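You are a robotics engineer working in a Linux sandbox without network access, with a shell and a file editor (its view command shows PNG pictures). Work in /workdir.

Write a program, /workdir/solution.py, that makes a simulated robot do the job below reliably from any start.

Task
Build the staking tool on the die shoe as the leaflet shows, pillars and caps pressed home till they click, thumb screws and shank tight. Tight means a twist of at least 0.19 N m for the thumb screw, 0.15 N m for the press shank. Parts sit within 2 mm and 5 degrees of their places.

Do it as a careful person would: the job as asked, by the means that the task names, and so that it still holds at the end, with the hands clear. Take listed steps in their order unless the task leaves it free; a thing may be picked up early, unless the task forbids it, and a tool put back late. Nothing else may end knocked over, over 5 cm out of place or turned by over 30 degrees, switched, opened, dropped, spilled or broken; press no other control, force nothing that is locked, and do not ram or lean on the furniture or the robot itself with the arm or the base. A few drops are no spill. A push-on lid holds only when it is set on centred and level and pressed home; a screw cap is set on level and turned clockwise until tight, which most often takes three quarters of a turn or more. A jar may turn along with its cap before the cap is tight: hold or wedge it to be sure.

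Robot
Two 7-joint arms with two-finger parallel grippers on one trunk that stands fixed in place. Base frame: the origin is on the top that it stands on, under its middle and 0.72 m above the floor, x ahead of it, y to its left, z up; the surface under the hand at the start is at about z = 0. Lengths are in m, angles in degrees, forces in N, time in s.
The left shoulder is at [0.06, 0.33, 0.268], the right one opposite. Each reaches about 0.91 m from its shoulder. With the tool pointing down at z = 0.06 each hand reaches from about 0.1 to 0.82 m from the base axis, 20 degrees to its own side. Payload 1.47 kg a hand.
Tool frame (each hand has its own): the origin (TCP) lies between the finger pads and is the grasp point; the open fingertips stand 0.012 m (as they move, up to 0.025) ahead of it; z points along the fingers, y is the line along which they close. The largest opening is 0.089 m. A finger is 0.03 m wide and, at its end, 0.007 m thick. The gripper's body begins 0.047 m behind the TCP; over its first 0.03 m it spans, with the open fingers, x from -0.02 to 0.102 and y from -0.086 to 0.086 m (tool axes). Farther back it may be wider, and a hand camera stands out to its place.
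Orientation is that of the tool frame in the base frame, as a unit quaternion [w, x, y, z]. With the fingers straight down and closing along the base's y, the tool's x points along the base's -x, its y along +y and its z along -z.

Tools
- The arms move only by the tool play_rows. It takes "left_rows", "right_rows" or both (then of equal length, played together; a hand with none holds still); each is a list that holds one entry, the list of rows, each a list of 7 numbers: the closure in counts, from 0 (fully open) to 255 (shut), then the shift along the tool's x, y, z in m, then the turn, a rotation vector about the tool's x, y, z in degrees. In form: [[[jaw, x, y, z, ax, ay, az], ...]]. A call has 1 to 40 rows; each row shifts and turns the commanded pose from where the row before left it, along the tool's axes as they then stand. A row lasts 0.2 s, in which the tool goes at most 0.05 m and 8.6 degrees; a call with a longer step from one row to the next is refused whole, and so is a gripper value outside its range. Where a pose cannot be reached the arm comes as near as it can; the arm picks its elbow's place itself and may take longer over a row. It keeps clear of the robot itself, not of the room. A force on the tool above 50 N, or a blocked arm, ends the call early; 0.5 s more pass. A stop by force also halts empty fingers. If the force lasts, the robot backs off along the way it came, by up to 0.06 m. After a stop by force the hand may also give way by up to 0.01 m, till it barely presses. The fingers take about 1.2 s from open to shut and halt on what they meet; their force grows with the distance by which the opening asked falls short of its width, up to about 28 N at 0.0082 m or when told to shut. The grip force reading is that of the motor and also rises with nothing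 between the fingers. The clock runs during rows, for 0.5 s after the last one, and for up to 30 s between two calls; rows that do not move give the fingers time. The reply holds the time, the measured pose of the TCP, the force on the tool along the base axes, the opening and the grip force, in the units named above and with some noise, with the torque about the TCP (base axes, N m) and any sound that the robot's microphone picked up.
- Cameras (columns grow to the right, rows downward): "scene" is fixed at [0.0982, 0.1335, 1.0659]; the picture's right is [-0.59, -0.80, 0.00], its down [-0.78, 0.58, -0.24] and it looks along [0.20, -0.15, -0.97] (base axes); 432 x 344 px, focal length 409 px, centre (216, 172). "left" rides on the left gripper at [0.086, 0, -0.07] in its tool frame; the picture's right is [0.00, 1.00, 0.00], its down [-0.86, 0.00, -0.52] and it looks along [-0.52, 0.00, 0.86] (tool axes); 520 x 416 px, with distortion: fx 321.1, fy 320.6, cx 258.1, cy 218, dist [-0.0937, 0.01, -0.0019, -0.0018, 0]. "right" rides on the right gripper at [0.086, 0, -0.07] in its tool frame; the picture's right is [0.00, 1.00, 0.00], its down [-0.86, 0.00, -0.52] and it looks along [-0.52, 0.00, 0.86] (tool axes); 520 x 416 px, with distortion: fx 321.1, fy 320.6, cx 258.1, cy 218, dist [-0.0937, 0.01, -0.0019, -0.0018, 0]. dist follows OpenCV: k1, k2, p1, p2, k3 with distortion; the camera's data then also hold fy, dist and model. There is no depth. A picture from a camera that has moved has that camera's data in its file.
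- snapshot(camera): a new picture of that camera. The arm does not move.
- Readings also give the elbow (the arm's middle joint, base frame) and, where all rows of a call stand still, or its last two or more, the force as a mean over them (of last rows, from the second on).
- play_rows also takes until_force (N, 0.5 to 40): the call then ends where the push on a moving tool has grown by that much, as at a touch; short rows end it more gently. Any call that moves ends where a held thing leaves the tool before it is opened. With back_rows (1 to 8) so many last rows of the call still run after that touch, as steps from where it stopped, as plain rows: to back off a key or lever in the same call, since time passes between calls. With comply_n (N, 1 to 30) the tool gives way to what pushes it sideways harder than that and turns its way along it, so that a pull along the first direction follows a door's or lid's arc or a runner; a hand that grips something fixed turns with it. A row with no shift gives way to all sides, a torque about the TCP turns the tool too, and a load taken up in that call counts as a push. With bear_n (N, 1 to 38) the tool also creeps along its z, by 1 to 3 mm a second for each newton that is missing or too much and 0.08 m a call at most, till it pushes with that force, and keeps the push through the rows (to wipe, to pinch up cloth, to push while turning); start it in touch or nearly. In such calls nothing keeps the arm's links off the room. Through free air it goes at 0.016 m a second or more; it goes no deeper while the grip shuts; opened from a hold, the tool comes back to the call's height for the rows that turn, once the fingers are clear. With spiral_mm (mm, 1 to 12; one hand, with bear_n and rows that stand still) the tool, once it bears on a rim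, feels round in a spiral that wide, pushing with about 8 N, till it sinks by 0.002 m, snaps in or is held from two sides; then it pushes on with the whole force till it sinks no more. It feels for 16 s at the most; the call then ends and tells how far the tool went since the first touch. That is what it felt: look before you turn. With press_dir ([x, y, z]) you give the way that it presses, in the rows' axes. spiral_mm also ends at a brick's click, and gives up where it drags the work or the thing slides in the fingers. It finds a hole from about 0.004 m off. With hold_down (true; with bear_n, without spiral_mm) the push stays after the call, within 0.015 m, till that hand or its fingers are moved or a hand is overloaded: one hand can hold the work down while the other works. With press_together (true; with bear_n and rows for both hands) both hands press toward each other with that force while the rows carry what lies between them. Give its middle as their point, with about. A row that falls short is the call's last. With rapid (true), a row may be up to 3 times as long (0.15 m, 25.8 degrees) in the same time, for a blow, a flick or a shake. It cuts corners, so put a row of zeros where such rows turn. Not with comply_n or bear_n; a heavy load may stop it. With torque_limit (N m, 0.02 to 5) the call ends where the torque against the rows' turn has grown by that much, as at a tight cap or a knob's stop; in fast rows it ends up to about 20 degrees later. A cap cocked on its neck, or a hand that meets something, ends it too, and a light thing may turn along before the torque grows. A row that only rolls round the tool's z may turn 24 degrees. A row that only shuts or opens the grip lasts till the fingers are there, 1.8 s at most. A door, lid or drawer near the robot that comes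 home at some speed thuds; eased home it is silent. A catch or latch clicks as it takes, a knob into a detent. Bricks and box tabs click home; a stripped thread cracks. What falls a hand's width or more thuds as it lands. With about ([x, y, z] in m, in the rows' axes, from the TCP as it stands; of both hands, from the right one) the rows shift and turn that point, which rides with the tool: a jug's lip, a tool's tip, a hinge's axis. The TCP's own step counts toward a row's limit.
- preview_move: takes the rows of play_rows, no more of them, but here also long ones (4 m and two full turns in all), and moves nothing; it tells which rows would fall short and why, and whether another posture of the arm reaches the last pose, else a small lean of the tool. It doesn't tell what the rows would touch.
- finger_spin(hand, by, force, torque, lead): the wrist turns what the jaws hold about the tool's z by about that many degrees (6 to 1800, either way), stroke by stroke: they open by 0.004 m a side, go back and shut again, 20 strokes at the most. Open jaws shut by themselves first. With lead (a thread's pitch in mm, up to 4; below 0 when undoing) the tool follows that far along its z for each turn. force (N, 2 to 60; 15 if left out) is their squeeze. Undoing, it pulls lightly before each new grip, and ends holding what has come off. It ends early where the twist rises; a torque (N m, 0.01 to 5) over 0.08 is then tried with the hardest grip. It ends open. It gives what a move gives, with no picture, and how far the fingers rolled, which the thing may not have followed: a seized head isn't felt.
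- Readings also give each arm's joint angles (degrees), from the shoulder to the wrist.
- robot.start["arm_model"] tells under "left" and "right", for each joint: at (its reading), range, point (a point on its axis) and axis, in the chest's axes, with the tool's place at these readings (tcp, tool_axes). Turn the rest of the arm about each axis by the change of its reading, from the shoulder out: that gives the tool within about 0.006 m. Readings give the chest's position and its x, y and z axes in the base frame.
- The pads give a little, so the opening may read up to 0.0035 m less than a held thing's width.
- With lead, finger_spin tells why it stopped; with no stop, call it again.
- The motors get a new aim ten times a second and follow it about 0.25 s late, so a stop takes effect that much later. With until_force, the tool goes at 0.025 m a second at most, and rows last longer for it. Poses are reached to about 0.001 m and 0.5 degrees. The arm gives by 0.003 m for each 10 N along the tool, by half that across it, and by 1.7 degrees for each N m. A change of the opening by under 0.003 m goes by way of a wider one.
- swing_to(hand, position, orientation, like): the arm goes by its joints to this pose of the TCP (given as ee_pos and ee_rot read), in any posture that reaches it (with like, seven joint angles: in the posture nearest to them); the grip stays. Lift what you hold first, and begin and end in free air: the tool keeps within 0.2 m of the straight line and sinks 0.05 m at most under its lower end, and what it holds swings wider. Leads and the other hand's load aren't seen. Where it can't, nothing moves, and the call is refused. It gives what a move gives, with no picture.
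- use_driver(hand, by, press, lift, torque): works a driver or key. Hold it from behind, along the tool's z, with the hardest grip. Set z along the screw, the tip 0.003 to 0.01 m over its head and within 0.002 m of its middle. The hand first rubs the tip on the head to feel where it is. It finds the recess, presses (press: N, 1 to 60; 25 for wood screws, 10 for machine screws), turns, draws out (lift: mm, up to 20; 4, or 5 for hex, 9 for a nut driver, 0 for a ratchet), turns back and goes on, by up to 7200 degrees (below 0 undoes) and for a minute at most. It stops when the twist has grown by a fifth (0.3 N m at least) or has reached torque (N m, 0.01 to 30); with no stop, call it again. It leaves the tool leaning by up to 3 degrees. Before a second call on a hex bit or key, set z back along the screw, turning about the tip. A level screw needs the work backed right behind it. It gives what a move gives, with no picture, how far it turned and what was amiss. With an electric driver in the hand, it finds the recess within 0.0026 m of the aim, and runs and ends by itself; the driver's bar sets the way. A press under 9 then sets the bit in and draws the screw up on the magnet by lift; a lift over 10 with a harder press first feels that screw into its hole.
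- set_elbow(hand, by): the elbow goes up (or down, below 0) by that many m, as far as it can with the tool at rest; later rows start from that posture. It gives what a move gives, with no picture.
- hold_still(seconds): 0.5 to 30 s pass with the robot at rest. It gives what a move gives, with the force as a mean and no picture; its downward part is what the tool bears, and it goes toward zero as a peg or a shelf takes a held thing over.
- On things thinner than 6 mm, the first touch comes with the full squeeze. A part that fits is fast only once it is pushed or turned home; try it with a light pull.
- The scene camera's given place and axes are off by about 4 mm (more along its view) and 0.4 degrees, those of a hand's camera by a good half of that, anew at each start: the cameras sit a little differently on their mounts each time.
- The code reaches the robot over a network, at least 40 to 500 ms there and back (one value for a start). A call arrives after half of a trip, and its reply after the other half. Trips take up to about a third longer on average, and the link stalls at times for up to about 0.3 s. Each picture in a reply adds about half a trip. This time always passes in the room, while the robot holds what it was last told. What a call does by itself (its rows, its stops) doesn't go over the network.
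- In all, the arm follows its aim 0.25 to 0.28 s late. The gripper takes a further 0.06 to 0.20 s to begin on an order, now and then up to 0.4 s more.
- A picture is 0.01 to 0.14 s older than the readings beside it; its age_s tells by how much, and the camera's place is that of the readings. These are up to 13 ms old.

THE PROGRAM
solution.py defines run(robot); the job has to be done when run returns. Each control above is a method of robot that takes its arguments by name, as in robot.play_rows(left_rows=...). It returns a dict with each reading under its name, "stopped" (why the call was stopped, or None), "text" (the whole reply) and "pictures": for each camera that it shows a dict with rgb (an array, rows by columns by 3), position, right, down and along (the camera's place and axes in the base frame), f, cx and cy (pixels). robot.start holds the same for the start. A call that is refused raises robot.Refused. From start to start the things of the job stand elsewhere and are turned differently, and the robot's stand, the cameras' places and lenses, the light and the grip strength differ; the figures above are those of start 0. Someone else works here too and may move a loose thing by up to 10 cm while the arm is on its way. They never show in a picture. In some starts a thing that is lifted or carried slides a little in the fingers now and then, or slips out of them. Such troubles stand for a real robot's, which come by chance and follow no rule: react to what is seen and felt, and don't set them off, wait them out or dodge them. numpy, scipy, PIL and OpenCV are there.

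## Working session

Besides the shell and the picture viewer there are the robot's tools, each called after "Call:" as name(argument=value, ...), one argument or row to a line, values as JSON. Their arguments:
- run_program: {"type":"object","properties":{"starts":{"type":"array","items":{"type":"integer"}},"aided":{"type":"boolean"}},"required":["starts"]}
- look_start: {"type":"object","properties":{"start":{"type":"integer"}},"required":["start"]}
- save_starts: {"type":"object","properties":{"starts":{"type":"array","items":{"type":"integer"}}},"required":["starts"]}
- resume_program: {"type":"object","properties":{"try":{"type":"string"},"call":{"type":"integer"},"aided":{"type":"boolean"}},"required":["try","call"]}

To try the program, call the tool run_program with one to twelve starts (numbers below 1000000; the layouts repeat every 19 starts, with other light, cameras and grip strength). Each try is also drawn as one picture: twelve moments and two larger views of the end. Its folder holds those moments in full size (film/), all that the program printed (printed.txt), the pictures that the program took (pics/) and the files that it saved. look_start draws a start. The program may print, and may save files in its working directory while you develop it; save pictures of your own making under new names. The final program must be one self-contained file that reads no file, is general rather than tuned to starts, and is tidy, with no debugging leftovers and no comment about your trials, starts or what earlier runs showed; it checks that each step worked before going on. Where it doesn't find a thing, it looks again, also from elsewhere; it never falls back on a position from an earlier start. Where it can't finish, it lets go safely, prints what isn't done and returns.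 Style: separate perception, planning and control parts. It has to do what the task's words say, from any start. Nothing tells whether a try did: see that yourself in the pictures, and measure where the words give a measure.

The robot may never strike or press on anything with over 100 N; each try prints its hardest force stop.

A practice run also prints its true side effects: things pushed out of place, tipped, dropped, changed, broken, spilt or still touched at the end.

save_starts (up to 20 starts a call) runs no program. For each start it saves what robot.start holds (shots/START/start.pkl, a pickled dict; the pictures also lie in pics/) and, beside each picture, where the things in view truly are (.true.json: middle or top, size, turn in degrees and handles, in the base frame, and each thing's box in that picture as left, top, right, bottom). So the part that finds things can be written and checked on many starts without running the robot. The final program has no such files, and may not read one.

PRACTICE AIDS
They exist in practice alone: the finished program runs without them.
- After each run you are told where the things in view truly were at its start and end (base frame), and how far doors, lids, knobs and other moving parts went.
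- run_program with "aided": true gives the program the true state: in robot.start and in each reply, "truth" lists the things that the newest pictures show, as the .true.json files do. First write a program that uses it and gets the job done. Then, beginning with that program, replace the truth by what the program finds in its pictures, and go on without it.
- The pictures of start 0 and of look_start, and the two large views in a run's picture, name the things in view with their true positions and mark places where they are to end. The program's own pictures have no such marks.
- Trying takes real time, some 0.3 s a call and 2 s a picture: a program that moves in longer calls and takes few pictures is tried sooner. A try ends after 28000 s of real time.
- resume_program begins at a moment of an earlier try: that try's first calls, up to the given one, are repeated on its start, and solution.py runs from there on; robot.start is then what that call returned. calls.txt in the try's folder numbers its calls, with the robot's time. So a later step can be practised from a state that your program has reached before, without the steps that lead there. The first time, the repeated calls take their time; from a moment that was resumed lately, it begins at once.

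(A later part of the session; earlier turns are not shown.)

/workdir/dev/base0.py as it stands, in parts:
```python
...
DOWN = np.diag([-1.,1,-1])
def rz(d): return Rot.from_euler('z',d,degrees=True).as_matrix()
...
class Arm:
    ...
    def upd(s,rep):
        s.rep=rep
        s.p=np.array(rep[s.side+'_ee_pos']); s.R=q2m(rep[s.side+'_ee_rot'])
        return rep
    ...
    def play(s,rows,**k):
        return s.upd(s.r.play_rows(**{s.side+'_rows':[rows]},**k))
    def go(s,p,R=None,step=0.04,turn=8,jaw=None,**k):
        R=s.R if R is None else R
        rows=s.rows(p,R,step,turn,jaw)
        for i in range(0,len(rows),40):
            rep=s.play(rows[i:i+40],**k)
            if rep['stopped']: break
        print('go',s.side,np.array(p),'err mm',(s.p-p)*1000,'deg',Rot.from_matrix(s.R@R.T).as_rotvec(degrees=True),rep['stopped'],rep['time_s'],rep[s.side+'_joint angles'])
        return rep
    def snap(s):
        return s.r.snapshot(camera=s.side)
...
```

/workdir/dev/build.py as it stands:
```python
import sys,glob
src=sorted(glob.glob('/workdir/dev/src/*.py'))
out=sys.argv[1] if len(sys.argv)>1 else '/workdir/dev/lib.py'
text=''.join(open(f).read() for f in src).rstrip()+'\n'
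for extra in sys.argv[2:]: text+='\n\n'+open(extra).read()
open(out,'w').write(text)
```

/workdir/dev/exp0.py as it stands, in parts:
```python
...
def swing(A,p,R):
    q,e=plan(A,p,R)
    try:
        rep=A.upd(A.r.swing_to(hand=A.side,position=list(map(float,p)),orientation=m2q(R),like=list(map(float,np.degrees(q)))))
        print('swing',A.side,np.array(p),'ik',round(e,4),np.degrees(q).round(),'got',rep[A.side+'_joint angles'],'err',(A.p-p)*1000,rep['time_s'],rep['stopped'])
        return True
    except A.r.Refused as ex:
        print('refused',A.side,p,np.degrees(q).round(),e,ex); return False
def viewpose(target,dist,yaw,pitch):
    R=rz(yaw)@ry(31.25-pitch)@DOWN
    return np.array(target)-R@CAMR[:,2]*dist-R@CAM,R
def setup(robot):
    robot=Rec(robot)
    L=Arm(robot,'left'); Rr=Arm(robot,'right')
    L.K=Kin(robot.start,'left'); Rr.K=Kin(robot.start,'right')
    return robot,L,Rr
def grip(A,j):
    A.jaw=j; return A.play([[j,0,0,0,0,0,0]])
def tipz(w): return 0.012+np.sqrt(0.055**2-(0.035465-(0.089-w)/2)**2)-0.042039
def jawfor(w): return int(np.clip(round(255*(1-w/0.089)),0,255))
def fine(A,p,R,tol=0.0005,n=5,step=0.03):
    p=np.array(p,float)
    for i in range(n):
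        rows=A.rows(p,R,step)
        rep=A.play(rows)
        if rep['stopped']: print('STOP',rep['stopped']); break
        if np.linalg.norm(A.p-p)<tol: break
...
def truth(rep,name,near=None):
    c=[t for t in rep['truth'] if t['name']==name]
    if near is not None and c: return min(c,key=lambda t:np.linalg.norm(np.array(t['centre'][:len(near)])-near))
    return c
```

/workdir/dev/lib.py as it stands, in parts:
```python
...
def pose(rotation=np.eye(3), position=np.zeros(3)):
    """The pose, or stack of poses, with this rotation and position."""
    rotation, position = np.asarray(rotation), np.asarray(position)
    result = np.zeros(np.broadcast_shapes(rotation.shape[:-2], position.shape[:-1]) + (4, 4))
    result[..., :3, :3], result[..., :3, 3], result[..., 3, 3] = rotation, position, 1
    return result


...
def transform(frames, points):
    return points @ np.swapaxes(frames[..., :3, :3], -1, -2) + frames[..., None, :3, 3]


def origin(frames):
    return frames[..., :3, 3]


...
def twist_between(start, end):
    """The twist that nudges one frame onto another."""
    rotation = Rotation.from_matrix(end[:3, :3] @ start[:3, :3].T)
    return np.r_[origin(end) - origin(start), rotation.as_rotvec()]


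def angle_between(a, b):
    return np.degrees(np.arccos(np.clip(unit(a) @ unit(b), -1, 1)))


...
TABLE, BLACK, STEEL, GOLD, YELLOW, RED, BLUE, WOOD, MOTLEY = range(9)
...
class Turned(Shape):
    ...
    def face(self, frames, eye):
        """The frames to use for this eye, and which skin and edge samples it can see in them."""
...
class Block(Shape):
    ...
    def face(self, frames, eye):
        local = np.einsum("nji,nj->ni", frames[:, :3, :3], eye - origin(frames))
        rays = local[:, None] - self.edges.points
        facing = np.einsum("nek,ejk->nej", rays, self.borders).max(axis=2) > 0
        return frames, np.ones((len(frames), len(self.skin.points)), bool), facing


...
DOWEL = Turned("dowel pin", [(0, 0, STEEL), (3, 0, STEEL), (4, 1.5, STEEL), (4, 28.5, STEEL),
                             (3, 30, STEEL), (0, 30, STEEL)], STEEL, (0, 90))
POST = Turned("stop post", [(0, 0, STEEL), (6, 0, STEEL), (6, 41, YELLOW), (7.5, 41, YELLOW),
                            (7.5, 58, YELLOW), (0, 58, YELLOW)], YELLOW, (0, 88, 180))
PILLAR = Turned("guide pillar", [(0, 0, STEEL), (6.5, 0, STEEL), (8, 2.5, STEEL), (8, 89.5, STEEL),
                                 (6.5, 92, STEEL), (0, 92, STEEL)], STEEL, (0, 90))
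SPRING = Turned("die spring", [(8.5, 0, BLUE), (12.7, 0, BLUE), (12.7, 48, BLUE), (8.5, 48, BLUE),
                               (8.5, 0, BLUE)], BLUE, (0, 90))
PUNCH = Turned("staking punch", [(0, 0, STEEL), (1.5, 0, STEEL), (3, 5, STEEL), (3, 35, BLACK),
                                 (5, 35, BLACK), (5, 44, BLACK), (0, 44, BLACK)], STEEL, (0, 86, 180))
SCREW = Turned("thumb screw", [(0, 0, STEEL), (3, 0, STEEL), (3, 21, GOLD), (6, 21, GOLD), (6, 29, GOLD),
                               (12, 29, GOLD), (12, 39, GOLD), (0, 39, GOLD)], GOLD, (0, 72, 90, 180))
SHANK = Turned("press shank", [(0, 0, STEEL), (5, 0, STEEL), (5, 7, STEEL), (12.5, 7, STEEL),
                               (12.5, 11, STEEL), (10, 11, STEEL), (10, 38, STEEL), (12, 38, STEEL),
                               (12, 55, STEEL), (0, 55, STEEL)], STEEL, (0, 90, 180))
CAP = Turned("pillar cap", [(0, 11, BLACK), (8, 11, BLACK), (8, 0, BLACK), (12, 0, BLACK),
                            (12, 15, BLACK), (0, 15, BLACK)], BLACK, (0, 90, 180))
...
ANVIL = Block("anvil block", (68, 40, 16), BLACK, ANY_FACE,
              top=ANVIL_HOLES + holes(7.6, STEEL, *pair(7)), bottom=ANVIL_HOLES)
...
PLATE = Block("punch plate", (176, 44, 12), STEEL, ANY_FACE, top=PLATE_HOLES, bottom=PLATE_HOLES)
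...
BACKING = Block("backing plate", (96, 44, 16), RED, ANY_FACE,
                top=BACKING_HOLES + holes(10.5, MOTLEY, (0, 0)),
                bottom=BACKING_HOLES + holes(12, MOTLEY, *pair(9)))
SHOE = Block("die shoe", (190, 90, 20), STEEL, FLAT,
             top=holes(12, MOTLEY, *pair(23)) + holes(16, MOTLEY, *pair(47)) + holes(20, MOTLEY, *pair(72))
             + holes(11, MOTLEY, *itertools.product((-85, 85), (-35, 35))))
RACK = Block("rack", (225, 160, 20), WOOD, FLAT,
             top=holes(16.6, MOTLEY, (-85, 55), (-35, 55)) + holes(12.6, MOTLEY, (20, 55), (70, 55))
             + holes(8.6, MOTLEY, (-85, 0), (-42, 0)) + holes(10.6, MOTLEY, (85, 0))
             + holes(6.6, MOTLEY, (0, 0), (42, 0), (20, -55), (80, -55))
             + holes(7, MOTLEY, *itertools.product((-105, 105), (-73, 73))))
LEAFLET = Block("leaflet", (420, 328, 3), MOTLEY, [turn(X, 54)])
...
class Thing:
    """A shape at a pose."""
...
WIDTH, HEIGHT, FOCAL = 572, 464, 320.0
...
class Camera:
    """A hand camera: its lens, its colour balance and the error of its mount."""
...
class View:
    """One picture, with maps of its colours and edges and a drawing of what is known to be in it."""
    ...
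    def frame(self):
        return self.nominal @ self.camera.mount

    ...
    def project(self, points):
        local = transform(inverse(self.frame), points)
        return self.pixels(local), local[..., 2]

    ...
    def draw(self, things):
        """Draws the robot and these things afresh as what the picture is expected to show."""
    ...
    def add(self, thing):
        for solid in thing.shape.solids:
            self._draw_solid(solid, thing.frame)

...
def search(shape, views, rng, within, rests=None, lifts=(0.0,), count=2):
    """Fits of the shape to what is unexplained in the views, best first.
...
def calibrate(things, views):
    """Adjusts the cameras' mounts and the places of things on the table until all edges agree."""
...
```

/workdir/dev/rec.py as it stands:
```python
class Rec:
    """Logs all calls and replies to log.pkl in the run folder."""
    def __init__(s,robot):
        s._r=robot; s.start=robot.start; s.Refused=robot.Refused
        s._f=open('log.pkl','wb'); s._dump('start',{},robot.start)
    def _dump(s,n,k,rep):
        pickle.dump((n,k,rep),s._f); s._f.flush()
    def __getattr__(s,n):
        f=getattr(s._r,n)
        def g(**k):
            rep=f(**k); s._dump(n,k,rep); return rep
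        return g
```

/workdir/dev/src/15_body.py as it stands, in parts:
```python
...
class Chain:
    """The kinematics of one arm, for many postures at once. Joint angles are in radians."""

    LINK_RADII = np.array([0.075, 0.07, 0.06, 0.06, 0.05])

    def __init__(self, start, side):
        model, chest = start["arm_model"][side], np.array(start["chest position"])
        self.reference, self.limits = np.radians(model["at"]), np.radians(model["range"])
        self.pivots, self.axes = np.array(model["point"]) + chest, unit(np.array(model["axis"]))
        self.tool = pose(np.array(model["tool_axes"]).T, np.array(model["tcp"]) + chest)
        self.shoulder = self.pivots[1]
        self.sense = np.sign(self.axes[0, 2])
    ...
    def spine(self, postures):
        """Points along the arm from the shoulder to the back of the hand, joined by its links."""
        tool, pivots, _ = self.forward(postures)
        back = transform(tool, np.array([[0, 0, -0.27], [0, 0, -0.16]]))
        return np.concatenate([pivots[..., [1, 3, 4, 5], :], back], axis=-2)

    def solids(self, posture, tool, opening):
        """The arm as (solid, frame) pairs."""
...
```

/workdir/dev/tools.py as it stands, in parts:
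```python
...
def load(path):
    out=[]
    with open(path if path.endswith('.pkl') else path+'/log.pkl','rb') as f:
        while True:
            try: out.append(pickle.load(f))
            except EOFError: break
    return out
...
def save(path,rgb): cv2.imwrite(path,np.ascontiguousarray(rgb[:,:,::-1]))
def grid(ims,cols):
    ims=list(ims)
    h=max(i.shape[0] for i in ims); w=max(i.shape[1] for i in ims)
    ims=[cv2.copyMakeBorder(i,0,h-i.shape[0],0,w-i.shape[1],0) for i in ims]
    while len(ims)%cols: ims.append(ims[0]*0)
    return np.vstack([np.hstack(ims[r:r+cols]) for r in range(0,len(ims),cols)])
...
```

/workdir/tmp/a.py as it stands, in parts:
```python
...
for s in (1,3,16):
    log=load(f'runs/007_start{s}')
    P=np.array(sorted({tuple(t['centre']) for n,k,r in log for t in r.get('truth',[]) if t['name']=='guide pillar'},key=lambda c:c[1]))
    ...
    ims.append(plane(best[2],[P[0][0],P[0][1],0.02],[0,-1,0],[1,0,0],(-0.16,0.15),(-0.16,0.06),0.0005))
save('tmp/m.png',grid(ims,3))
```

```bash
cd /workdir; python - <<'E'
import re
p='dev/src/15_body.py'; s=open(p).read()
s=s.replace("np.array([0.075, 0.07, 0.06, 0.06, 0.05])","np.array([0.075, 0.075, 0.06, 0.05])").replace("[1, 3, 4, 5], :]","[1, 3, 5], :]")
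open(p,'w').write(s)
E
cat > dev/off.py <<'E'
import sys,time,pickle; sys.path.insert(0,'/workdir/dev')
from lib import *
from tools import load,grid,save
np.set_printoptions(precision=2,suppress=True,linewidth=160)
def quat(q): return Rotation.from_quat([q[1],q[2],q[3],q[0]]).as_matrix()
def views_of(log,cams=None,sel=None):
    st=log[0][2]; ch={s:Chain(st,s) for s in ('left','right')}
    cams=cams or {s:Camera(st['pictures'][s]) for s in ch}
    out=[]; last=st
    for i,(n,k,r) in enumerate(log):
        if 'left_ee_pos' in r or 'right_ee_pos' in r: last={**last,**r}
        if n=='snapshot' and k['camera']!='scene' and (sel is None or i in sel):
            sol=[]
            for s in ch: sol+=ch[s].solids(np.radians(last[s+'_joint angles']),pose(quat(last[s+'_ee_rot']),last[s+'_ee_pos']),last[s+'_opening'])
            v=View(r['pictures'][k['camera']],cams[k['camera']],sol); v.i=i; v.truth=r.get('truth',[]); v.last=last; v.side=k['camera']; out.append(v)
    return out,cams
def overlay(v,things,scale=1,col=(255,0,255),shade=False):
    im=cv2.resize(v.image,None,fx=scale,fy=scale,interpolation=cv2.INTER_CUBIC)
    if shade:
        m=cv2.resize(((v.expected==MOTLEY)|(v.depth<0)).astype(np.uint8),im.shape[1::-1],interpolation=cv2.INTER_NEAREST)>0
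        im[m]=(im[m]*0.7+np.array([60,0,60])).astype(np.uint8)
    for t in things:
        spun,_,seen=t.shape.face(t.frame[None],origin(v.frame))
        P=transform(spun[0],t.shape.edges.points)[seen[0]]
        uv,d=v.project(P)
        for (a,b),z in zip((uv+0.5)*scale-0.5,d):
            if z>0.03 and 0<=a<im.shape[1]-1 and 0<=b<im.shape[0]-1: im[int(round(b)),int(round(a))]=col
    return im
def crop(v,things,centre,half=0.04,out=260,**k):
    uv,d=v.project(np.array([centre])); h=half*FOCAL/d[0]; s=out/(2*h)
    M=np.array([[s,0,out/2-s*uv[0,0]],[0,s,out/2-s*uv[0,1]]])
    im=cv2.warpAffine(v.image,M,(out,out),flags=cv2.INTER_CUBIC)
    for t in things:
        spun,_,seen=t.shape.face(t.frame[None],origin(v.frame))
        q,_=v.project(transform(spun[0],t.shape.edges.points)[seen[0]])
        for a,b in q@M[:,:2].T+M[:,2]:
            if 0<=a<out-1 and 0<=b<out-1: im[int(round(b)),int(round(a))]=(255,0,255)
    return im
def alltruth(log,name):
    return np.array(sorted({tuple(t['centre'])+(t['tilt'],t['yaw']) for n,k,r in log for t in r.get('truth',[]) if t['name']==name})).reshape(-1,5)
E
cat > tmp/t1.py <<'E'
import sys; sys.path.insert(0,'/workdir/dev')
from off import *
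s=int(sys.argv[1]); log=load(f'runs/007_start{s}')
t=time.time(); V,cams=views_of(log); print('views',len(V),time.time()-t)
t=time.time()
for v in V: v.draw([])
print('draw',time.time()-t)
rng=np.random.default_rng(0)
inside=lambda p:(p[:,0]>0.0)&(p[:,0]<0.72)&(abs(p[:,1])<0.68)
things=[]
for shape,n in [(RACK,1),(SHOE,1),(LEAFLET,1),(BACKING,1),(PLATE,1),(SPRING,2),(ANVIL,1),(SCREW,2),(POST,2),(CAP,2),(SHANK,1),(PILLAR,2),(PUNCH,2),(DOWEL,2)]:
    t=time.time()
    fits=search(shape,V,rng,inside,shape.rests,lifts=(0.004,) if shape is PILLAR else (0.,),count=n)
    print(shape.name,'%.1fs'%(time.time()-t),' | '.join('%s t%.0f s%.2f q%.2f'%((origin(f.frame)*1000).round(),angle_between(f.frame[:3,2],Z),f.support,f.quality) for f in fits[:n+2]))
    tr=alltruth(log,shape.name)
    if len(tr): print('     truth',(tr[:,:4]*[1000,1000,1000,1]).tolist())
    k=0
    for f in fits:
        if k<n and all(np.linalg.norm(origin(f.frame)-o.position)>0.012 for o in things):
            things.append(Thing(shape,f.frame)); k+=1
            for v in V: v.add(things[-1])
    if shape is PLATE:
        t=time.time(); calibrate([x for x in things if x.shape is not LEAFLET],V); print('cal',time.time()-t,[twist_between(np.eye(4),c.mount)*np.repeat([1000,57.3],3) for c in cams.values()])
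        for v in V: v.draw(things)
pickle.dump(([(t.shape.name,t.frame) for t in things],{k:c.mount for k,c in cams.items()}),open(f'tmp/things{s}.pkl','wb'))
save('tmp/m.png',grid([overlay(V[i],things,shade=True) for i in (0,1,6,11,12,13,14,17,18)],3))
E
python dev/build.py; OMP_NUM_THREADS=1 python tmp/t1.py 1
```

```text
views 22 2.4305124282836914
draw 0.18370318412780762
rack 0.1s 
die shoe 8.3s [318. 200.  10.] t0 s9.94 q0.53 | [318. 200.  10.] t0 s9.88 q0.53 | [532. 125.  10.] t0 s1.14 q0.20
leaflet 5.3s [588. 140. 134.] t54 s0.72 q0.33 | [676. 115. 134.] t54 s0.23 q0.37 | [681. 172. 134.] t54 s0.22 q0.22
backing plate 10.3s [380.  35.   8.] t0 s7.53 q0.61 | [380.  35.   8.] t0 s7.50 q0.61 | [380.  35.   8.] t180 s7.08 q0.56
     truth [[379.0, 35.0, 8.0, 0.0]]
punch plate 9.6s [ 500. -201.    6.] t0 s2.69 q0.53 | [ 503. -200.    6.] t180 s2.60 q0.52 | [ 503. -200.    6.] t0 s2.59 q0.52
     truth [[505.0, -200.0, 6.0, 0.0]]
cal 1.4441518783569336 [array([0.13, 0.36, 0.72, 0.13, 0.24, 0.2 ]), array([-0.87,  1.22, -5.84, -0.04,  0.12,  0.07])]
die spring 3.6s [303.  34.  24.] t0 s6.19 q0.88 | [173.  -8.  24.] t0 s2.81 q0.83 | [302.  24.  13.] t90 s0.94 q0.11 | [302.  24.  13.] t90 s0.91 q0.11
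     truth [[174.0, -8.0, 24.0, 0.0], [304.0, 34.0, 24.0, 0.0]]
anvil block 6.4s [405. -64.   8.] t0 s5.05 q0.74 | [405. -64.   8.] t180 s4.74 q0.72 | [-17.  -0.   8.] t180 s1.63 q0.38
     truth [[406.0, -64.0, 8.0, 0.0]]
thumb screw 4.3s [376. 253.  20.] t0 s7.22 q0.75 | [429. 234.  20.] t0 s6.24 q0.70 | [ 331. -535.    9.] t72 s0.67 q0.23 | [ 346. -519.    9.] t72 s0.64 q0.22
     truth [[377.0, 253.0, 20.0, 0.0], [430.0, 234.0, 20.0, 0.0]]
stop post 1.9s [204. 448.  29.] t0 s1.29 q0.67 | [ 332. -506.    7.] t88 s0.62 q0.18 | [ 336. -547.    7.] t88 s0.58 q0.20 | [ 283. -537.    7.] t88 s0.36 q0.13
     truth [[205.0, 448.0, 29.0, 0.0], [557.0, 560.0, 29.0, 0.0]]
pillar cap 5.3s [154. 186.   8.] t180 s5.38 q0.36 | [154. 186.   8.] t0 s5.30 q0.44 | [214.  71.   8.] t180 s4.39 q0.40 | [214.  71.   8.] t0 s4.27 q0.50
     truth [[154.0, 186.0, 8.0, 0.0], [214.0, 71.0, 8.0, 0.0]]
press shank 2.9s [483. 396.  13.] t90 s0.80 q0.22 | [ 437. -628.   13.] t90 s0.25 q0.16 | [505. -66.  27.] t0 s0.20 q0.15
     truth [[490.0, 397.0, 12.0, 90.0]]
guide pillar 2.8s [499. 273.  12.] t90 s1.14 q0.19 | [34.  1. 12.] t90 s0.83 q0.25 | [ 469. -635.   12.] t90 s0.63 q0.35 | [521. -87.  12.] t90 s0.63 q0.24
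     truth [[423.0, 485.0, 50.0, 0.0], [423.0, 535.0, 50.0, 0.0]]
staking punch 3.2s [200. 208.   4.] t86 s5.00 q0.37 | [199. 207.   4.] t86 s1.97 q0.15 | [42.  5.  4.] t86 s0.96 q0.27 | [46. -5.  4.] t86 s0.86 q0.21
     truth [[201.0, 208.0, 4.0, 86.0], [452.0, 149.0, 4.0, 86.0]]
dowel pin 3.0s [239. 376.  15.] t0 s3.33 q0.57 | [450. 157.   4.] t90 s2.88 q0.33 | [448. 150.   4.] t90 s2.46 q0.29 | [481. -73.   4.] t90 s1.22 q0.35
     truth [[240.0, 376.0, 15.0, 0.0], [593.0, 366.0, 15.0, 0.0]]
```

View /workdir/tmp/m.png

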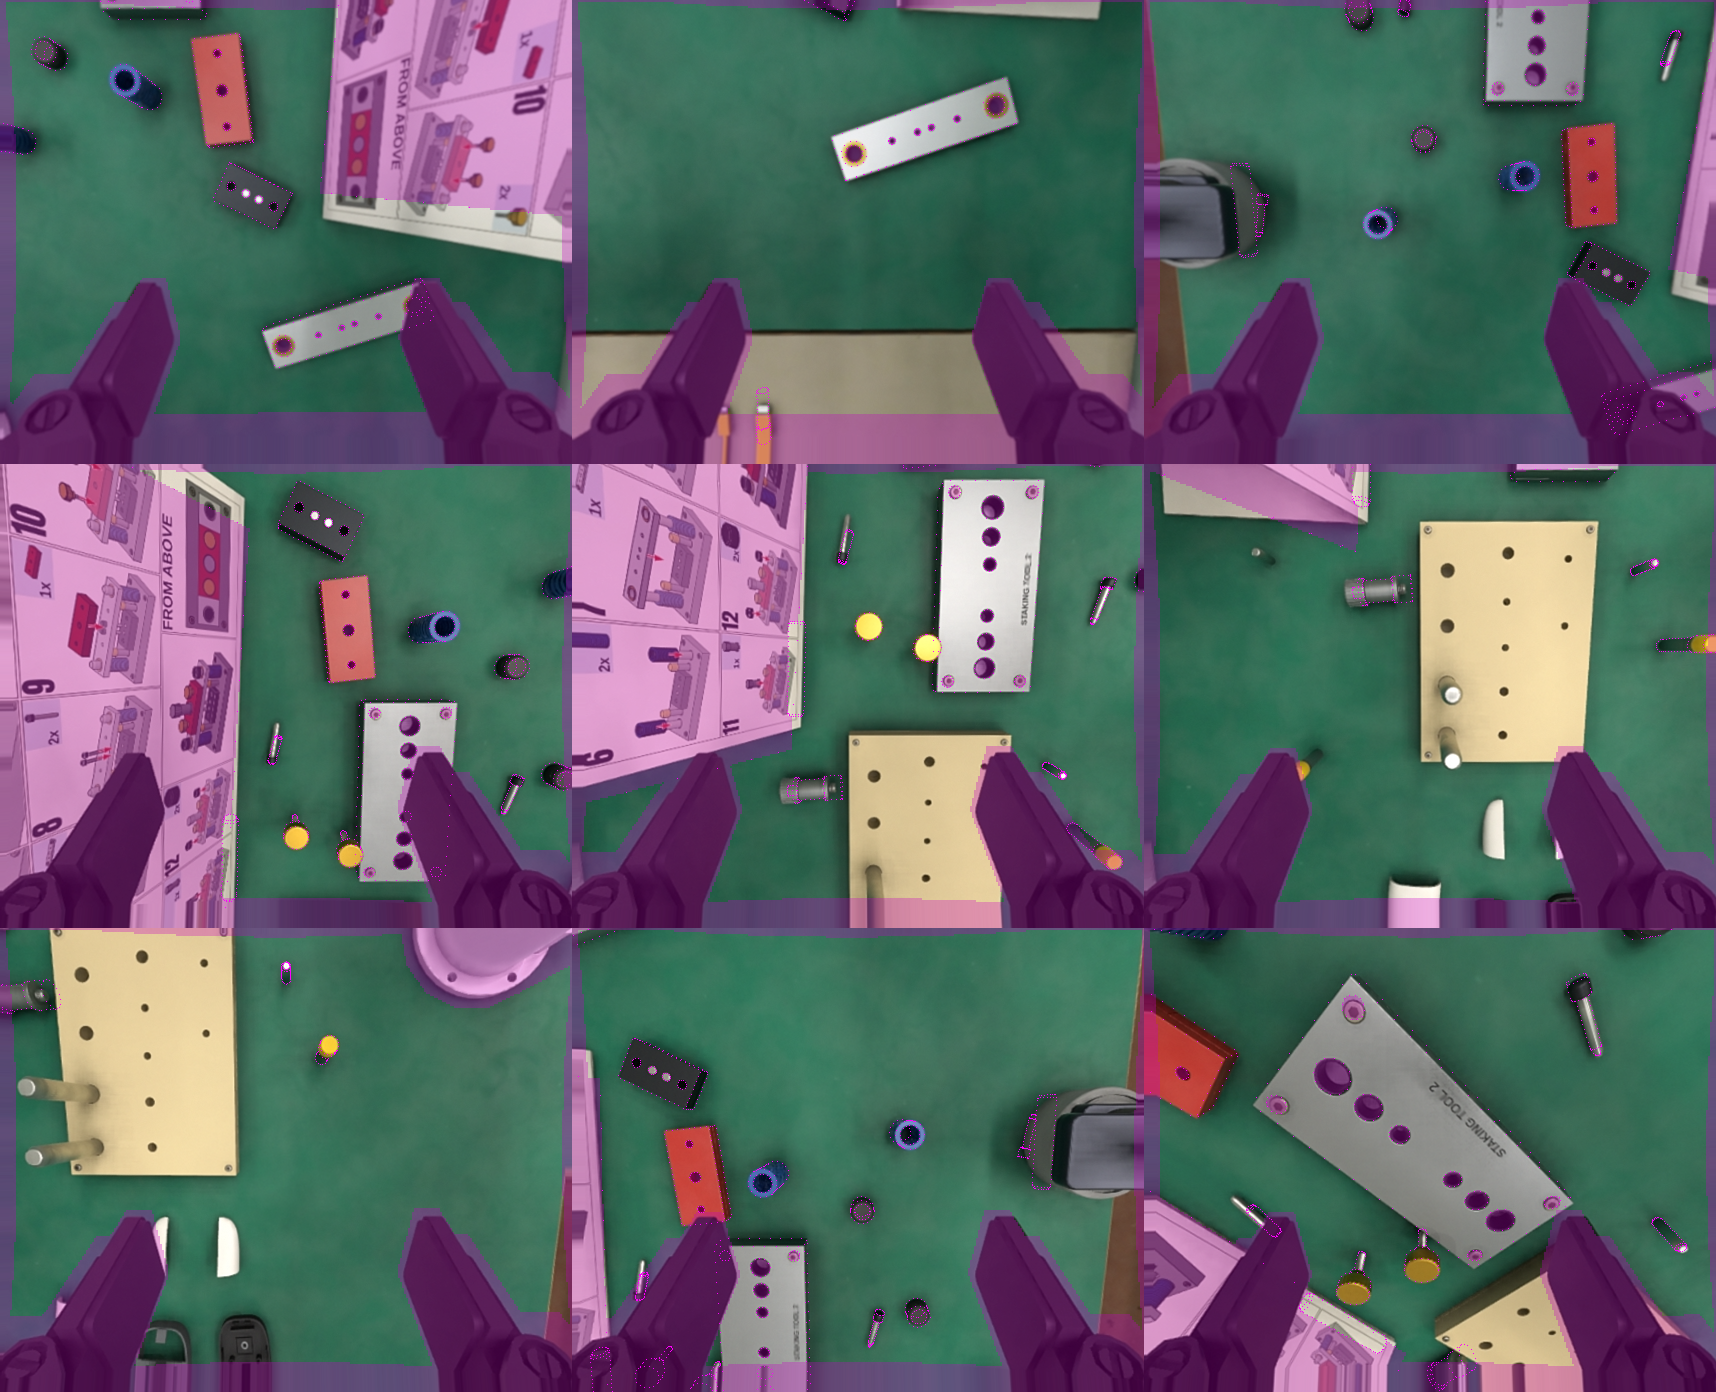

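```bash
cd /workdir; cat > tmp/mk.py <<'E'
import sys; sys.path.insert(0,'dev')
from tools import *
D={}
for s in (0,1,2,3,5,6,16):
    T=[t for f in glob.glob(f'shots/{s}/pics/*.true.json') for t in json.load(open(f))['things']]
    if s: T+=[t for n,k,r in load(f'runs/007_start{s}') for t in r.get('truth',[])]
    else: T+=[dict(name='press shank',centre=[0.198,-0.069,0.028],yaw=0,tilt=0),dict(name='pillar cap',centre=[0.184,-0.161,0.008],yaw=0,tilt=0)]
    d={}
    for t in T:
        l=d.setdefault(t['name'],[])
        if all(np.hypot(t['centre'][0]-a[0],t['centre'][1]-a[1])>0.004 for a in l): l.append(t['centre']+[t['yaw'],t['tilt']])
    d={k:v for k,v in d.items() if k in ['anvil block', 'backing plate', 'die spring', 'dowel pin', 'guide pillar', 'pillar cap', 'press shank', 'punch plate', 'staking punch', 'stop post', 'thumb screw']}
    D[s]=d
    print(s,{k.split()[-1]+k[0]:[(round(a[0]*1000),round(a[1]*1000),a[4]) for a in v] for k,v in d.items()})
open('tmp/D.py','w').write('D='+repr(D)+'\n')
E
python tmp/mk.py
cat > tmp/mech.py <<'E'
def run(robot):
    robot,L,Rr=setup(robot)
    s=int(os.getcwd().split('start')[-1]); d=D[s]
    import sys; sys.stdout=open('out.txt','w',buffering=1)
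    pil=min(d['guide pillar'],key=lambda a:a[1]); S=np.array([pil[0]-0.105,pil[1]-0.285,0])
    off={0:0,2:0,5:0.001,6:0.0015,16:0.001,3:0,1:0}[s]*np.array([0.7,0.7,0])
    park=lambda A: swing(A,[0.25,0.62 if A is L else -0.62,0.32],rz(90 if A is L else -90)@DOWN)
    park(L); park(Rr); cur=None
    # name, k, y, length, width, grip depth, entry z, expected bottom z
    steps=[('dowel pin',0,-23,30,8,9,20,2),('dowel pin',1,23,30,8,9,20,2),('anvil block',0,0,16,40,11,36,20),
      ('stop post',0,-47,58,15,14,20,2),('stop post',1,47,58,15,14,20,2),('guide pillar',0,-72,92,16,20,20,2),('guide pillar',1,72,92,16,20,20,2),
      ('die spring',0,-72,48,26,16,98,20),('die spring',1,72,48,26,16,98,20),('punch plate',0,0,12,44,9,98,66),('backing plate',0,0,16,44,11,90,78),
      ('thumb screw',0,-33,39,24,9,96,76),('thumb screw',1,33,39,24,9,96,76),('press shank',0,0,55,24,14,96,90),('pillar cap',0,-72,15,24,10,98,84),('pillar cap',1,72,15,24,10,98,84)]
    for name,k,y,ln,w,gd,ze,zb in steps:
        y,ln,w,gd,ze,zb=np.array([y,ln,w,gd,ze,zb])/1000
        print('=====',name,k)
        if len(d.get(name,[]))<=k or d[name][k][4]>20: print('skip'); continue
        c=np.array(d[name][k][:3]); box=w>0.03
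        A=L if c[1]>0 else Rr
        if np.hypot(c[0]-0.06,abs(c[1])-0.33)<0.215: A=Rr if A is L else L
        sg=1 if A is L else -1
        if cur is not None and cur is not A: park(cur)
        cur=A
        yaw=90*sg
        if box: yaw=d[name][k][3]; yaw=(yaw-90*sg+90)%180-90+90*sg
        if name=='guide pillar': yaw=90*sg
        R=rz(yaw)@DOWN; p=c+[0,0,ln/2-gd+tipz(w)]
        grip(A,jawfor(w+0.014))
        if not swing(A,[p[0],p[1],0.2],R): continue
        t=truth(A.snap(),name,c)
        if t:
            c=np.array(t['centre']); p=c+[0,0,ln/2-gd+tipz(w)]
            if t['tilt']>10: print('tilted',t); continue
        fine(A,p+[0,0,0.04],R); A.go(p,R,step=0.01,until_force=8); fine(A,p,R,n=2)
        grip(A,255); st(A,'shut'); hold=A.p-c; hold[2]=A.p[2]-(c[2]-ln/2)
        if A.rep[A.side+'_opening']<w-0.004: grip(A,0); A.go([p[0],p[1],0.2],R); continue
        zt=0.125+hold[2]
        rep=A.go([p[0],p[1],zt],R,step=0.02)
        R2=rz(90*sg)@DOWN; hold[:2]=(R2@R.T@hold)[:2]
        goal=S+[0,y,0]+hold+off
        if not rep['stopped']: rep=A.go([goal[0],goal[1],zt],R2,step=0.025)
        if rep['stopped']: st(A,'LOST'); grip(A,0); continue
        fine(A,goal+[0,0,ze+0.008],R2,step=0.015); st(A,'hover')
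        t=truth(A.snap(),name,A.p); print('in hand',t and (R2.T@(np.array(t['centre'])-A.p)*1000,t['tilt'],t['yaw']),'expected',R2.T@(np.array([0,0,ln/2])-hold)*1000)
        if t and abs(t['centre'][2]-ln/2+hold[2]-A.p[2])>0.0012: hold[2]=A.p[2]-t['centre'][2]+ln/2; goal[2]=hold[2]
        def rep_(tag): st(A,tag+' zb=%.1f'%((A.p[2]-hold[2])*1000))
        A.go(goal+[0,0,zb-0.003],R2,step=0.004,until_force=6); rep_('down')
        still=[[255,0,0,0,0,0,0]]
        A.play(still*6,bear_n=8); rep_('bear8')
        if A.p[2]-hold[2]>ze-0.006 and name not in ('press shank',):
            A.play(still*4,bear_n=12,spiral_mm=4); rep_('spiral'); print(A.rep['text'][:600])
        if name in ('guide pillar','pillar cap'):
            for f in (15,22,30,38):
                A.play(still*8,bear_n=f); rep_('bear%d'%f)
                if 'click' in str(A.rep.get('heard')): break
        if name in ('thumb screw','press shank'):
            for i in range(3):
                A.upd(robot.finger_spin(hand=A.side,by=1800,force=25,torque=0.3,lead=1.0 if name=='thumb screw' else 1.5)); rep_('spin'); print(A.rep['text'][:900])
                if 'twist' in A.rep['text']: break
        grip(A,jawfor(w+0.010)); rep_('open')
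        A.go(A.p+[0,0,0.05],R2,step=0.015); A.go([A.p[0],A.p[1],0.2],R2)
        t=truth(A.snap(),name,S+[0,y,0.05]); print('RESULT',name,t and ((np.array(t['centre'])-S)*1000,t['tilt'],t['yaw'],t['foot_top_z']))
    park(cur)
    for yaw,pitch in ((-90,55),(180,50),(0,35)):
        swing(Rr,*viewpose(S+[0,0,0.06],0.22,yaw,pitch)); r=Rr.snap()
    print(r['truth'])
E
cat dev/base0.py dev/rec.py dev/kin0.py dev/exp0.py tmp/D.py tmp/mech.py > solution.py
```

```text
0 {'blocka': [(424, -9, 0)], 'platep': [(429, -344, 0)], 'plateb': [(280, -350, 0)], 'pind': [(569, 206, 0), (295, 333, 0)], 'posts': [(416, -142, 0), (490, 263, 0)], 'springd': [(192, -14, 0), (299, -457, 0)], 'punchs': [(209, 367, 86), (459, 54, 86)], 'pillarg': [(423, 285, 0), (423, 235, 0)], 'screwt': [(460, 127, 0), (253, 117, 0)], 'capp': [(69, -194, 0), (184, -161, 0)], 'shankp': [(198, -69, 0)]}
1 {'blocka': [(406, -64, 0)], 'platep': [(505, -200, 0)], 'plateb': [(379, 35, 0)], 'pind': [(593, 366, 0), (240, 376, 0)], 'posts': [(205, 448, 0), (557, 560, 0)], 'springd': [(304, 34, 0), (174, -8, 0)], 'punchs': [(452, 149, 86), (201, 208, 86)], 'pillarg': [(423, 535, 0), (423, 485, 0)], 'screwt': [(430, 234, 0), (377, 253, 0)], 'capp': [(214, 71, 0), (154, 186, 0)], 'shankp': [(490, 397, 90)]}
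2 {'blocka': [(219, -8, 0)], 'platep': [(545, -240, 0)], 'plateb': [(353, -177, 0)], 'pind': [(450, 159, 0), (127, 149, 0)], 'posts': [(429, 66, 0), (478, -35, 0)], 'springd': [(251, -336, 0), (396, -406, 0)], 'punchs': [(129, 251, 86), (376, 82, 86)], 'pillarg': [(423, 385, 0), (423, 335, 0)], 'screwt': [(478, 100, 0), (207, 135, 0)], 'capp': [(204, -77, 0), (351, -75, 0)]}
3 {'blocka': [(346, 173, 0)], 'platep': [(409, -177, 0)], 'plateb': [(96, 83, 0)], 'posts': [(143, 164, 0), (391, 385, 0)], 'springd': [(369, -16, 0), (259, -219, 0)], 'punchs': [(396, 479, 86), (471, 519, 86)], 'pind': [(381, 451, 0), (132, 252, 0)], 'pillarg': [(323, 485, 0), (323, 435, 0)], 'screwt': [(387, 344, 0), (65, 166, 0)], 'capp': [(360, -306, 0), (307, -31, 0)]}
5 {'blocka': [(285, -343, 0)], 'platep': [(367, -108, 0)], 'plateb': [(137, 129, 0)], 'pind': [(383, 89, 0), (237, 520, 0)], 'springd': [(115, -58, 0), (283, -21, 0)], 'punchs': [(428, 122, 86), (401, 26, 86)], 'posts': [(434, 359, 0), (193, 508, 0)], 'pillarg': [(373, 485, 0), (373, 435, 0)], 'capp': [(328, -198, 0), (345, 87, 0)], 'screwt': [(268, 268, 73), (179, 298, 0)], 'shankp': [(397, 576, 0)]}
6 {'blocka': [(348, -227, 0)], 'platep': [(400, -365, 0)], 'plateb': [(136, -187, 0)], 'pind': [(455, 162, 0), (452, 300, 0)], 'posts': [(469, -137, 0), (169, 178, 0)], 'springd': [(505, -261, 0), (423, -265, 0)], 'punchs': [(412, 335, 86), (372, -77, 86)], 'pillarg': [(423, 285, 0), (423, 235, 0)], 'screwt': [(234, 83, 0), (310, -154, 0)], 'capp': [(144, -74, 0), (466, -67, 0)], 'shankp': [(475, 75, 0)]}
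16 {'blocka': [(195, -276, 0)], 'platep': [(394, -309, 0)], 'plateb': [(143, -522, 0)], 'pind': [(477, 50, 0), (203, -10, 0)], 'posts': [(505, 256, 0), (240, 255, 0)], 'springd': [(224, -108, 0), (446, -503, 0)], 'punchs': [(401, -142, 86), (457, 113, 86)], 'pillarg': [(423, 185, 0), (423, 135, 0)], 'screwt': [(564, 133, 0), (254, -235, 0)], 'capp': [(229, -516, 0), (385, -476, 0)], 'shankp': [(447, -219, 0)]}
```

Call:
run_program(
  starts=[0,2,5,6,16],
  aided=true,
)

```text
start 0: the program ran to its end; ended at 998 s after 377 calls; force stops 0; side effects: none; picture: runs/008_start0/film.png
truly, at the start (base frame, m): anvil block middle [0.424, -0.009, 0.008], turned 169.0 degrees; punch plate middle [0.429, -0.344, 0.006], turned -71.0 degrees; backing plate middle [0.28, -0.35, 0.008], turned 39.0 degrees; dowel pin middle [0.569, 0.206, 0.015], turned 123.0 degrees; stop post middle [0.416, -0.142, 0.029], turned -15.0 degrees; die spring middle [0.192, -0.014, 0.024], turned -108.0 degrees; staking punch middle [0.209, 0.367, 0.004], turned 62.0 degrees; dowel pin middle [0.295, 0.333, 0.015], turned -110.0 degrees; stop post middle [0.49, 0.263, 0.029], turned 170.0 degrees; die spring middle [0.299, -0.457, 0.024], turned -134.0 degrees; staking punch middle [0.459, 0.054, 0.004], turned -48.0 degrees; guide pillar middle [0.423, 0.285, 0.05], turned -90.0 degrees; thumb screw middle [0.46, 0.127, 0.02], turned 23.0 degrees; pillar cap middle [0.069, -0.194, 0.008], turned 174.0 degrees; guide pillar middle [0.423, 0.235, 0.05], turned -90.0 degrees; thumb screw middle [0.253, 0.117, 0.02], turned 132.0 degrees
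truly, at the end (base frame, m): anvil block middle [0.318, -0.049, 0.028], turned 90.0 degrees; punch plate middle [0.318, -0.051, 0.074], turned -90.0 degrees; backing plate middle [0.326, -0.052, 0.088], turned 76.0 degrees; stop post middle [0.318, -0.097, 0.033], turned -15.0 degrees; die spring middle [0.318, -0.122, 0.044], turned -108.0 degrees; staking punch middle [0.209, 0.367, 0.004], turned 62.0 degrees; stop post middle [0.318, -0.003, 0.033], turned 169.0 degrees; die spring middle [0.318, 0.022, 0.044], turned -125.0 degrees; staking punch middle [0.46, 0.054, 0.005], turned -48.0 degrees; guide pillar middle [0.318, -0.122, 0.05], turned -90.0 degrees; thumb screw middle [0.318, -0.084, 0.094], turned 35.0 degrees; pillar cap middle [0.069, -0.194, 0.008], turned 174.0 degrees; guide pillar middle [0.318, 0.022, 0.05], turned -90.0 degrees; thumb screw middle [0.31, -0.019, 0.1], turned -135.0 degrees; pillar cap middle [0.184, -0.161, 0.008], turned -132.0 degrees; press shank middle [0.326, -0.052, 0.117], turned -148.0 degrees

start 2: the program ran to its end; ended at 764 s after 361 calls; force stops 2, the hardest at 50 N; side effects: none; picture: runs/008_start2/film.png
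truly, at the start (base frame, m): anvil block middle [0.219, -0.008, 0.008], turned -165.0 degrees; punch plate middle [0.545, -0.24, 0.006], turned 19.0 degrees; backing plate middle [0.353, -0.177, 0.008], turned -5.0 degrees; dowel pin middle [0.45, 0.159, 0.015], turned 139.0 degrees; stop post middle [0.429, 0.066, 0.029], turned 156.0 degrees; die spring middle [0.251, -0.336, 0.024], turned 142.0 degrees; staking punch middle [0.129, 0.251, 0.004], turned 69.0 degrees; dowel pin middle [0.127, 0.149, 0.015], turned -79.0 degrees; stop post middle [0.478, -0.035, 0.029], turned 114.0 degrees; die spring middle [0.396, -0.406, 0.024], turned -103.0 degrees; staking punch middle [0.376, 0.082, 0.004], turned 161.0 degrees; guide pillar middle [0.423, 0.385, 0.05], turned -90.0 degrees; thumb screw middle [0.478, 0.1, 0.02], turned 149.0 degrees; pillar cap middle [0.204, -0.077, 0.008], turned -102.0 degrees; guide pillar middle [0.423, 0.335, 0.05], turned -90.0 degrees; thumb screw middle [0.207, 0.135, 0.02], turned -112.0 degrees
truly, at the end (base frame, m): anvil block middle [0.319, 0.051, 0.028], turned -90.0 degrees; punch plate middle [0.318, 0.05, 0.074], turned 90.0 degrees; backing plate middle [0.378, -0.253, 0.008], turned 16.0 degrees; stop post middle [0.318, 0.003, 0.033], turned 158.0 degrees; die spring middle [0.317, -0.022, 0.044], turned 143.0 degrees; staking punch middle [0.129, 0.251, 0.004], turned 69.0 degrees; dowel pin middle [0.127, 0.149, 0.015], turned -79.0 degrees; stop post middle [0.318, 0.097, 0.033], turned 112.0 degrees; die spring middle [0.319, 0.122, 0.044], turned -104.0 degrees; staking punch middle [0.376, 0.082, 0.004], turned 161.0 degrees; guide pillar middle [0.318, -0.022, 0.05], turned -93.0 degrees; thumb screw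 middle [0.318, 0.017, 0.094], turned 149.0 degrees; pillar cap middle [0.318, 0.122, 0.095], turned -94.0 degrees; guide pillar middle [0.318, 0.122, 0.05], turned -84.0 degrees; thumb screw middle [0.318, 0.083, 0.094], turned -111.0 degrees; pillar cap middle [0.351, -0.075, 0.008], turned -90.0 degrees

start 5: the program ran to its end; ended at 470 s after 337 calls; force stops 1, the hardest at 53 N; side effects: none; picture: runs/008_start5/film.png
truly, at the start (base frame, m): anvil block middle [0.285, -0.343, 0.008], turned -176.0 degrees; punch plate middle [0.367, -0.108, 0.006], turned 174.0 degrees; backing plate middle [0.137, 0.129, 0.008], turned -72.0 degrees; dowel pin middle [0.383, 0.089, 0.015], turned 99.0 degrees; die spring middle [0.115, -0.058, 0.024], turned 127.0 degrees; staking punch middle [0.428, 0.122, 0.004], turned 166.0 degrees; stop post middle [0.434, 0.359, 0.029], turned -117.0 degrees; die spring middle [0.283, -0.021, 0.024], turned 9.0 degrees; staking punch middle [0.401, 0.026, 0.004], turned 171.0 degrees; guide pillar middle [0.373, 0.485, 0.05], turned -90.0 degrees; pillar cap middle [0.328, -0.198, 0.008], turned 66.0 degrees; guide pillar middle [0.373, 0.435, 0.05], turned -90.0 degrees; thumb screw middle [0.268, 0.268, 0.008], turned 175.0 degrees; pillar cap middle [0.345, 0.087, 0.008], turned -4.0 degrees; press shank middle [0.397, 0.576, 0.028], turned 176.0 degrees; leaflet middle [0.577, 0.15, 0.133], turned -90.0 degrees
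truly, at the end (base frame, m): anvil block middle [0.269, 0.15, 0.028], turned -90.0 degrees; punch plate middle [0.269, 0.15, 0.074], turned 90.0 degrees; backing plate middle [0.131, 0.195, 0.008], turned -71.0 degrees; stop post middle [0.268, 0.197, 0.033], turned -8.0 degrees; die spring middle [0.268, 0.078, 0.044], turned 126.0 degrees; staking punch middle [0.428, 0.122, 0.004], turned 166.0 degrees; stop post middle [0.268, 0.103, 0.033], turned -117.0 degrees; die spring middle [0.269, 0.222, 0.044], turned 12.0 degrees; staking punch middle [0.401, 0.026, 0.004], turned 171.0 degrees; guide pillar middle [0.268, 0.078, 0.051], turned -92.0 degrees; thumb screw middle [0.179, 0.298, 0.02], turned -106.0 degrees; pillar cap middle [0.171, 0.004, 0.008], turned 85.0 degrees; guide pillar middle [0.268, 0.222, 0.05], turned -84.0 degrees; thumb screw middle [0.268, 0.268, 0.008], turned 175.0 degrees; pillar cap middle [0.342, 0.087, 0.008], turned -4.0 degrees; press shank middle [0.388, 0.542, 0.028], turned 154.0 degrees

start 6: the program ran to its end; ended at 607 s after 355 calls; force stops 1, the hardest at 56 N; side effects: none; picture: runs/008_start6/film.png
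truly, at the start (base frame, m): anvil block middle [0.348, -0.227, 0.008], turned 61.0 degrees; punch plate middle [0.4, -0.365, 0.006], turned -172.0 degrees; backing plate middle [0.136, -0.187, 0.008], turned -147.0 degrees; dowel pin middle [0.455, 0.162, 0.015], turned 127.0 degrees; stop post middle [0.469, -0.137, 0.029], turned 159.0 degrees; die spring middle [0.505, -0.261, 0.024], turned 21.0 degrees; staking punch middle [0.412, 0.335, 0.004], turned -25.0 degrees; dowel pin middle [0.452, 0.3, 0.015], turned 83.0 degrees; stop post middle [0.169, 0.178, 0.029], turned -114.0 degrees; die spring middle [0.423, -0.265, 0.024], turned -34.0 degrees; staking punch middle [0.372, -0.077, 0.004], turned 165.0 degrees; guide pillar middle [0.423, 0.285, 0.05], turned -90.0 degrees; thumb screw middle [0.234, 0.083, 0.02], turned -122.0 degrees; pillar cap middle [0.144, -0.074, 0.008], turned 166.0 degrees; guide pillar middle [0.423, 0.235, 0.05], turned -90.0 degrees; thumb screw middle [0.31, -0.154, 0.02], turned 117.0 degrees
truly, at the end (base frame, m): anvil block middle [0.319, -0.05, 0.028], turned 88.0 degrees; punch plate middle [0.308, -0.049, 0.071], turned -98.0 degrees; backing plate middle [0.136, -0.187, 0.008], turned -147.0 degrees; die spring middle [0.311, -0.116, 0.032], turned 57.0 degrees; stop post middle [0.169, 0.178, 0.029], turned -114.0 degrees; die spring middle [0.318, 0.022, 0.044], turned -33.0 degrees; staking punch middle [0.372, -0.077, 0.004], turned 165.0 degrees; guide pillar middle [0.333, -0.168, 0.021], turned 173.0 degrees; thumb screw middle [0.303, -0.083, 0.073], turned 88.0 degrees; pillar cap middle [0.318, -0.122, 0.095], turned 163.0 degrees; guide pillar middle [0.318, 0.022, 0.05], turned -93.0 degrees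; thumb screw middle [0.264, -0.195, 0.02], turned 33.0 degrees; pillar cap middle [0.318, 0.022, 0.095], turned -21.0 degrees; press shank middle [0.483, -0.113, 0.012], turned -97.0 degrees; wireless mouse base middle [0.283, 0.529, 0.008], turned -86.0 degrees; leaflet middle [0.611, -0.014, 0.133], turned -91.0 degrees

start 16: the program ran to its end; ended at 916 s after 350 calls; force stops 0; side effects: none; picture: runs/008_start16/film.png
truly, at the start (base frame, m): anvil block middle [0.195, -0.276, 0.008], turned -84.0 degrees; punch plate middle [0.394, -0.309, 0.006], turned 37.0 degrees; backing plate middle [0.143, -0.522, 0.008], turned 120.0 degrees; dowel pin middle [0.477, 0.05, 0.015], turned 44.0 degrees; stop post middle [0.505, 0.256, 0.029], turned 48.0 degrees; die spring middle [0.224, -0.108, 0.024], turned 80.0 degrees; staking punch middle [0.401, -0.142, 0.004], turned -128.0 degrees; dowel pin middle [0.203, -0.01, 0.015], turned 34.0 degrees; stop post middle [0.24, 0.255, 0.029], turned -90.0 degrees; die spring middle [0.446, -0.503, 0.024], turned -108.0 degrees; staking punch middle [0.457, 0.113, 0.004], turned 8.0 degrees; guide pillar middle [0.423, 0.185, 0.05], turned -90.0 degrees; thumb screw middle [0.564, 0.133, 0.02], turned -144.0 degrees; pillar cap middle [0.229, -0.516, 0.008], turned -173.0 degrees; guide pillar middle [0.423, 0.135, 0.05], turned -90.0 degrees; thumb screw middle [0.254, -0.235, 0.02], turned 62.0 degrees
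truly, at the end (base frame, m): anvil block middle [0.195, -0.276, 0.008], turned -84.0 degrees; punch plate middle [0.318, -0.15, 0.074], turned 90.0 degrees; backing plate middle [0.143, -0.522, 0.008], turned 120.0 degrees; dowel pin middle [0.318, -0.173, 0.019], turned 43.0 degrees; stop post middle [0.318, -0.197, 0.033], turned 48.0 degrees; die spring middle [0.318, -0.222, 0.044], turned 81.0 degrees; staking punch middle [0.401, -0.142, 0.004], turned -128.0 degrees; dowel pin middle [0.318, -0.127, 0.019], turned 35.0 degrees; stop post middle [0.24, 0.255, 0.029], turned -90.0 degrees; die spring middle [0.319, -0.078, 0.044], turned -108.0 degrees; guide pillar middle [0.318, -0.222, 0.05], turned -90.0 degrees; thumb screw middle [0.318, -0.183, 0.094], turned -144.0 degrees; pillar cap middle [0.318, -0.222, 0.095], turned -164.0 degrees; guide pillar middle [0.318, -0.078, 0.05], turned -90.0 degrees; thumb screw middle [0.318, -0.117, 0.094], turned 62.0 degrees; pillar cap middle [0.318, -0.078, 0.095], turned -124.0 degrees
```

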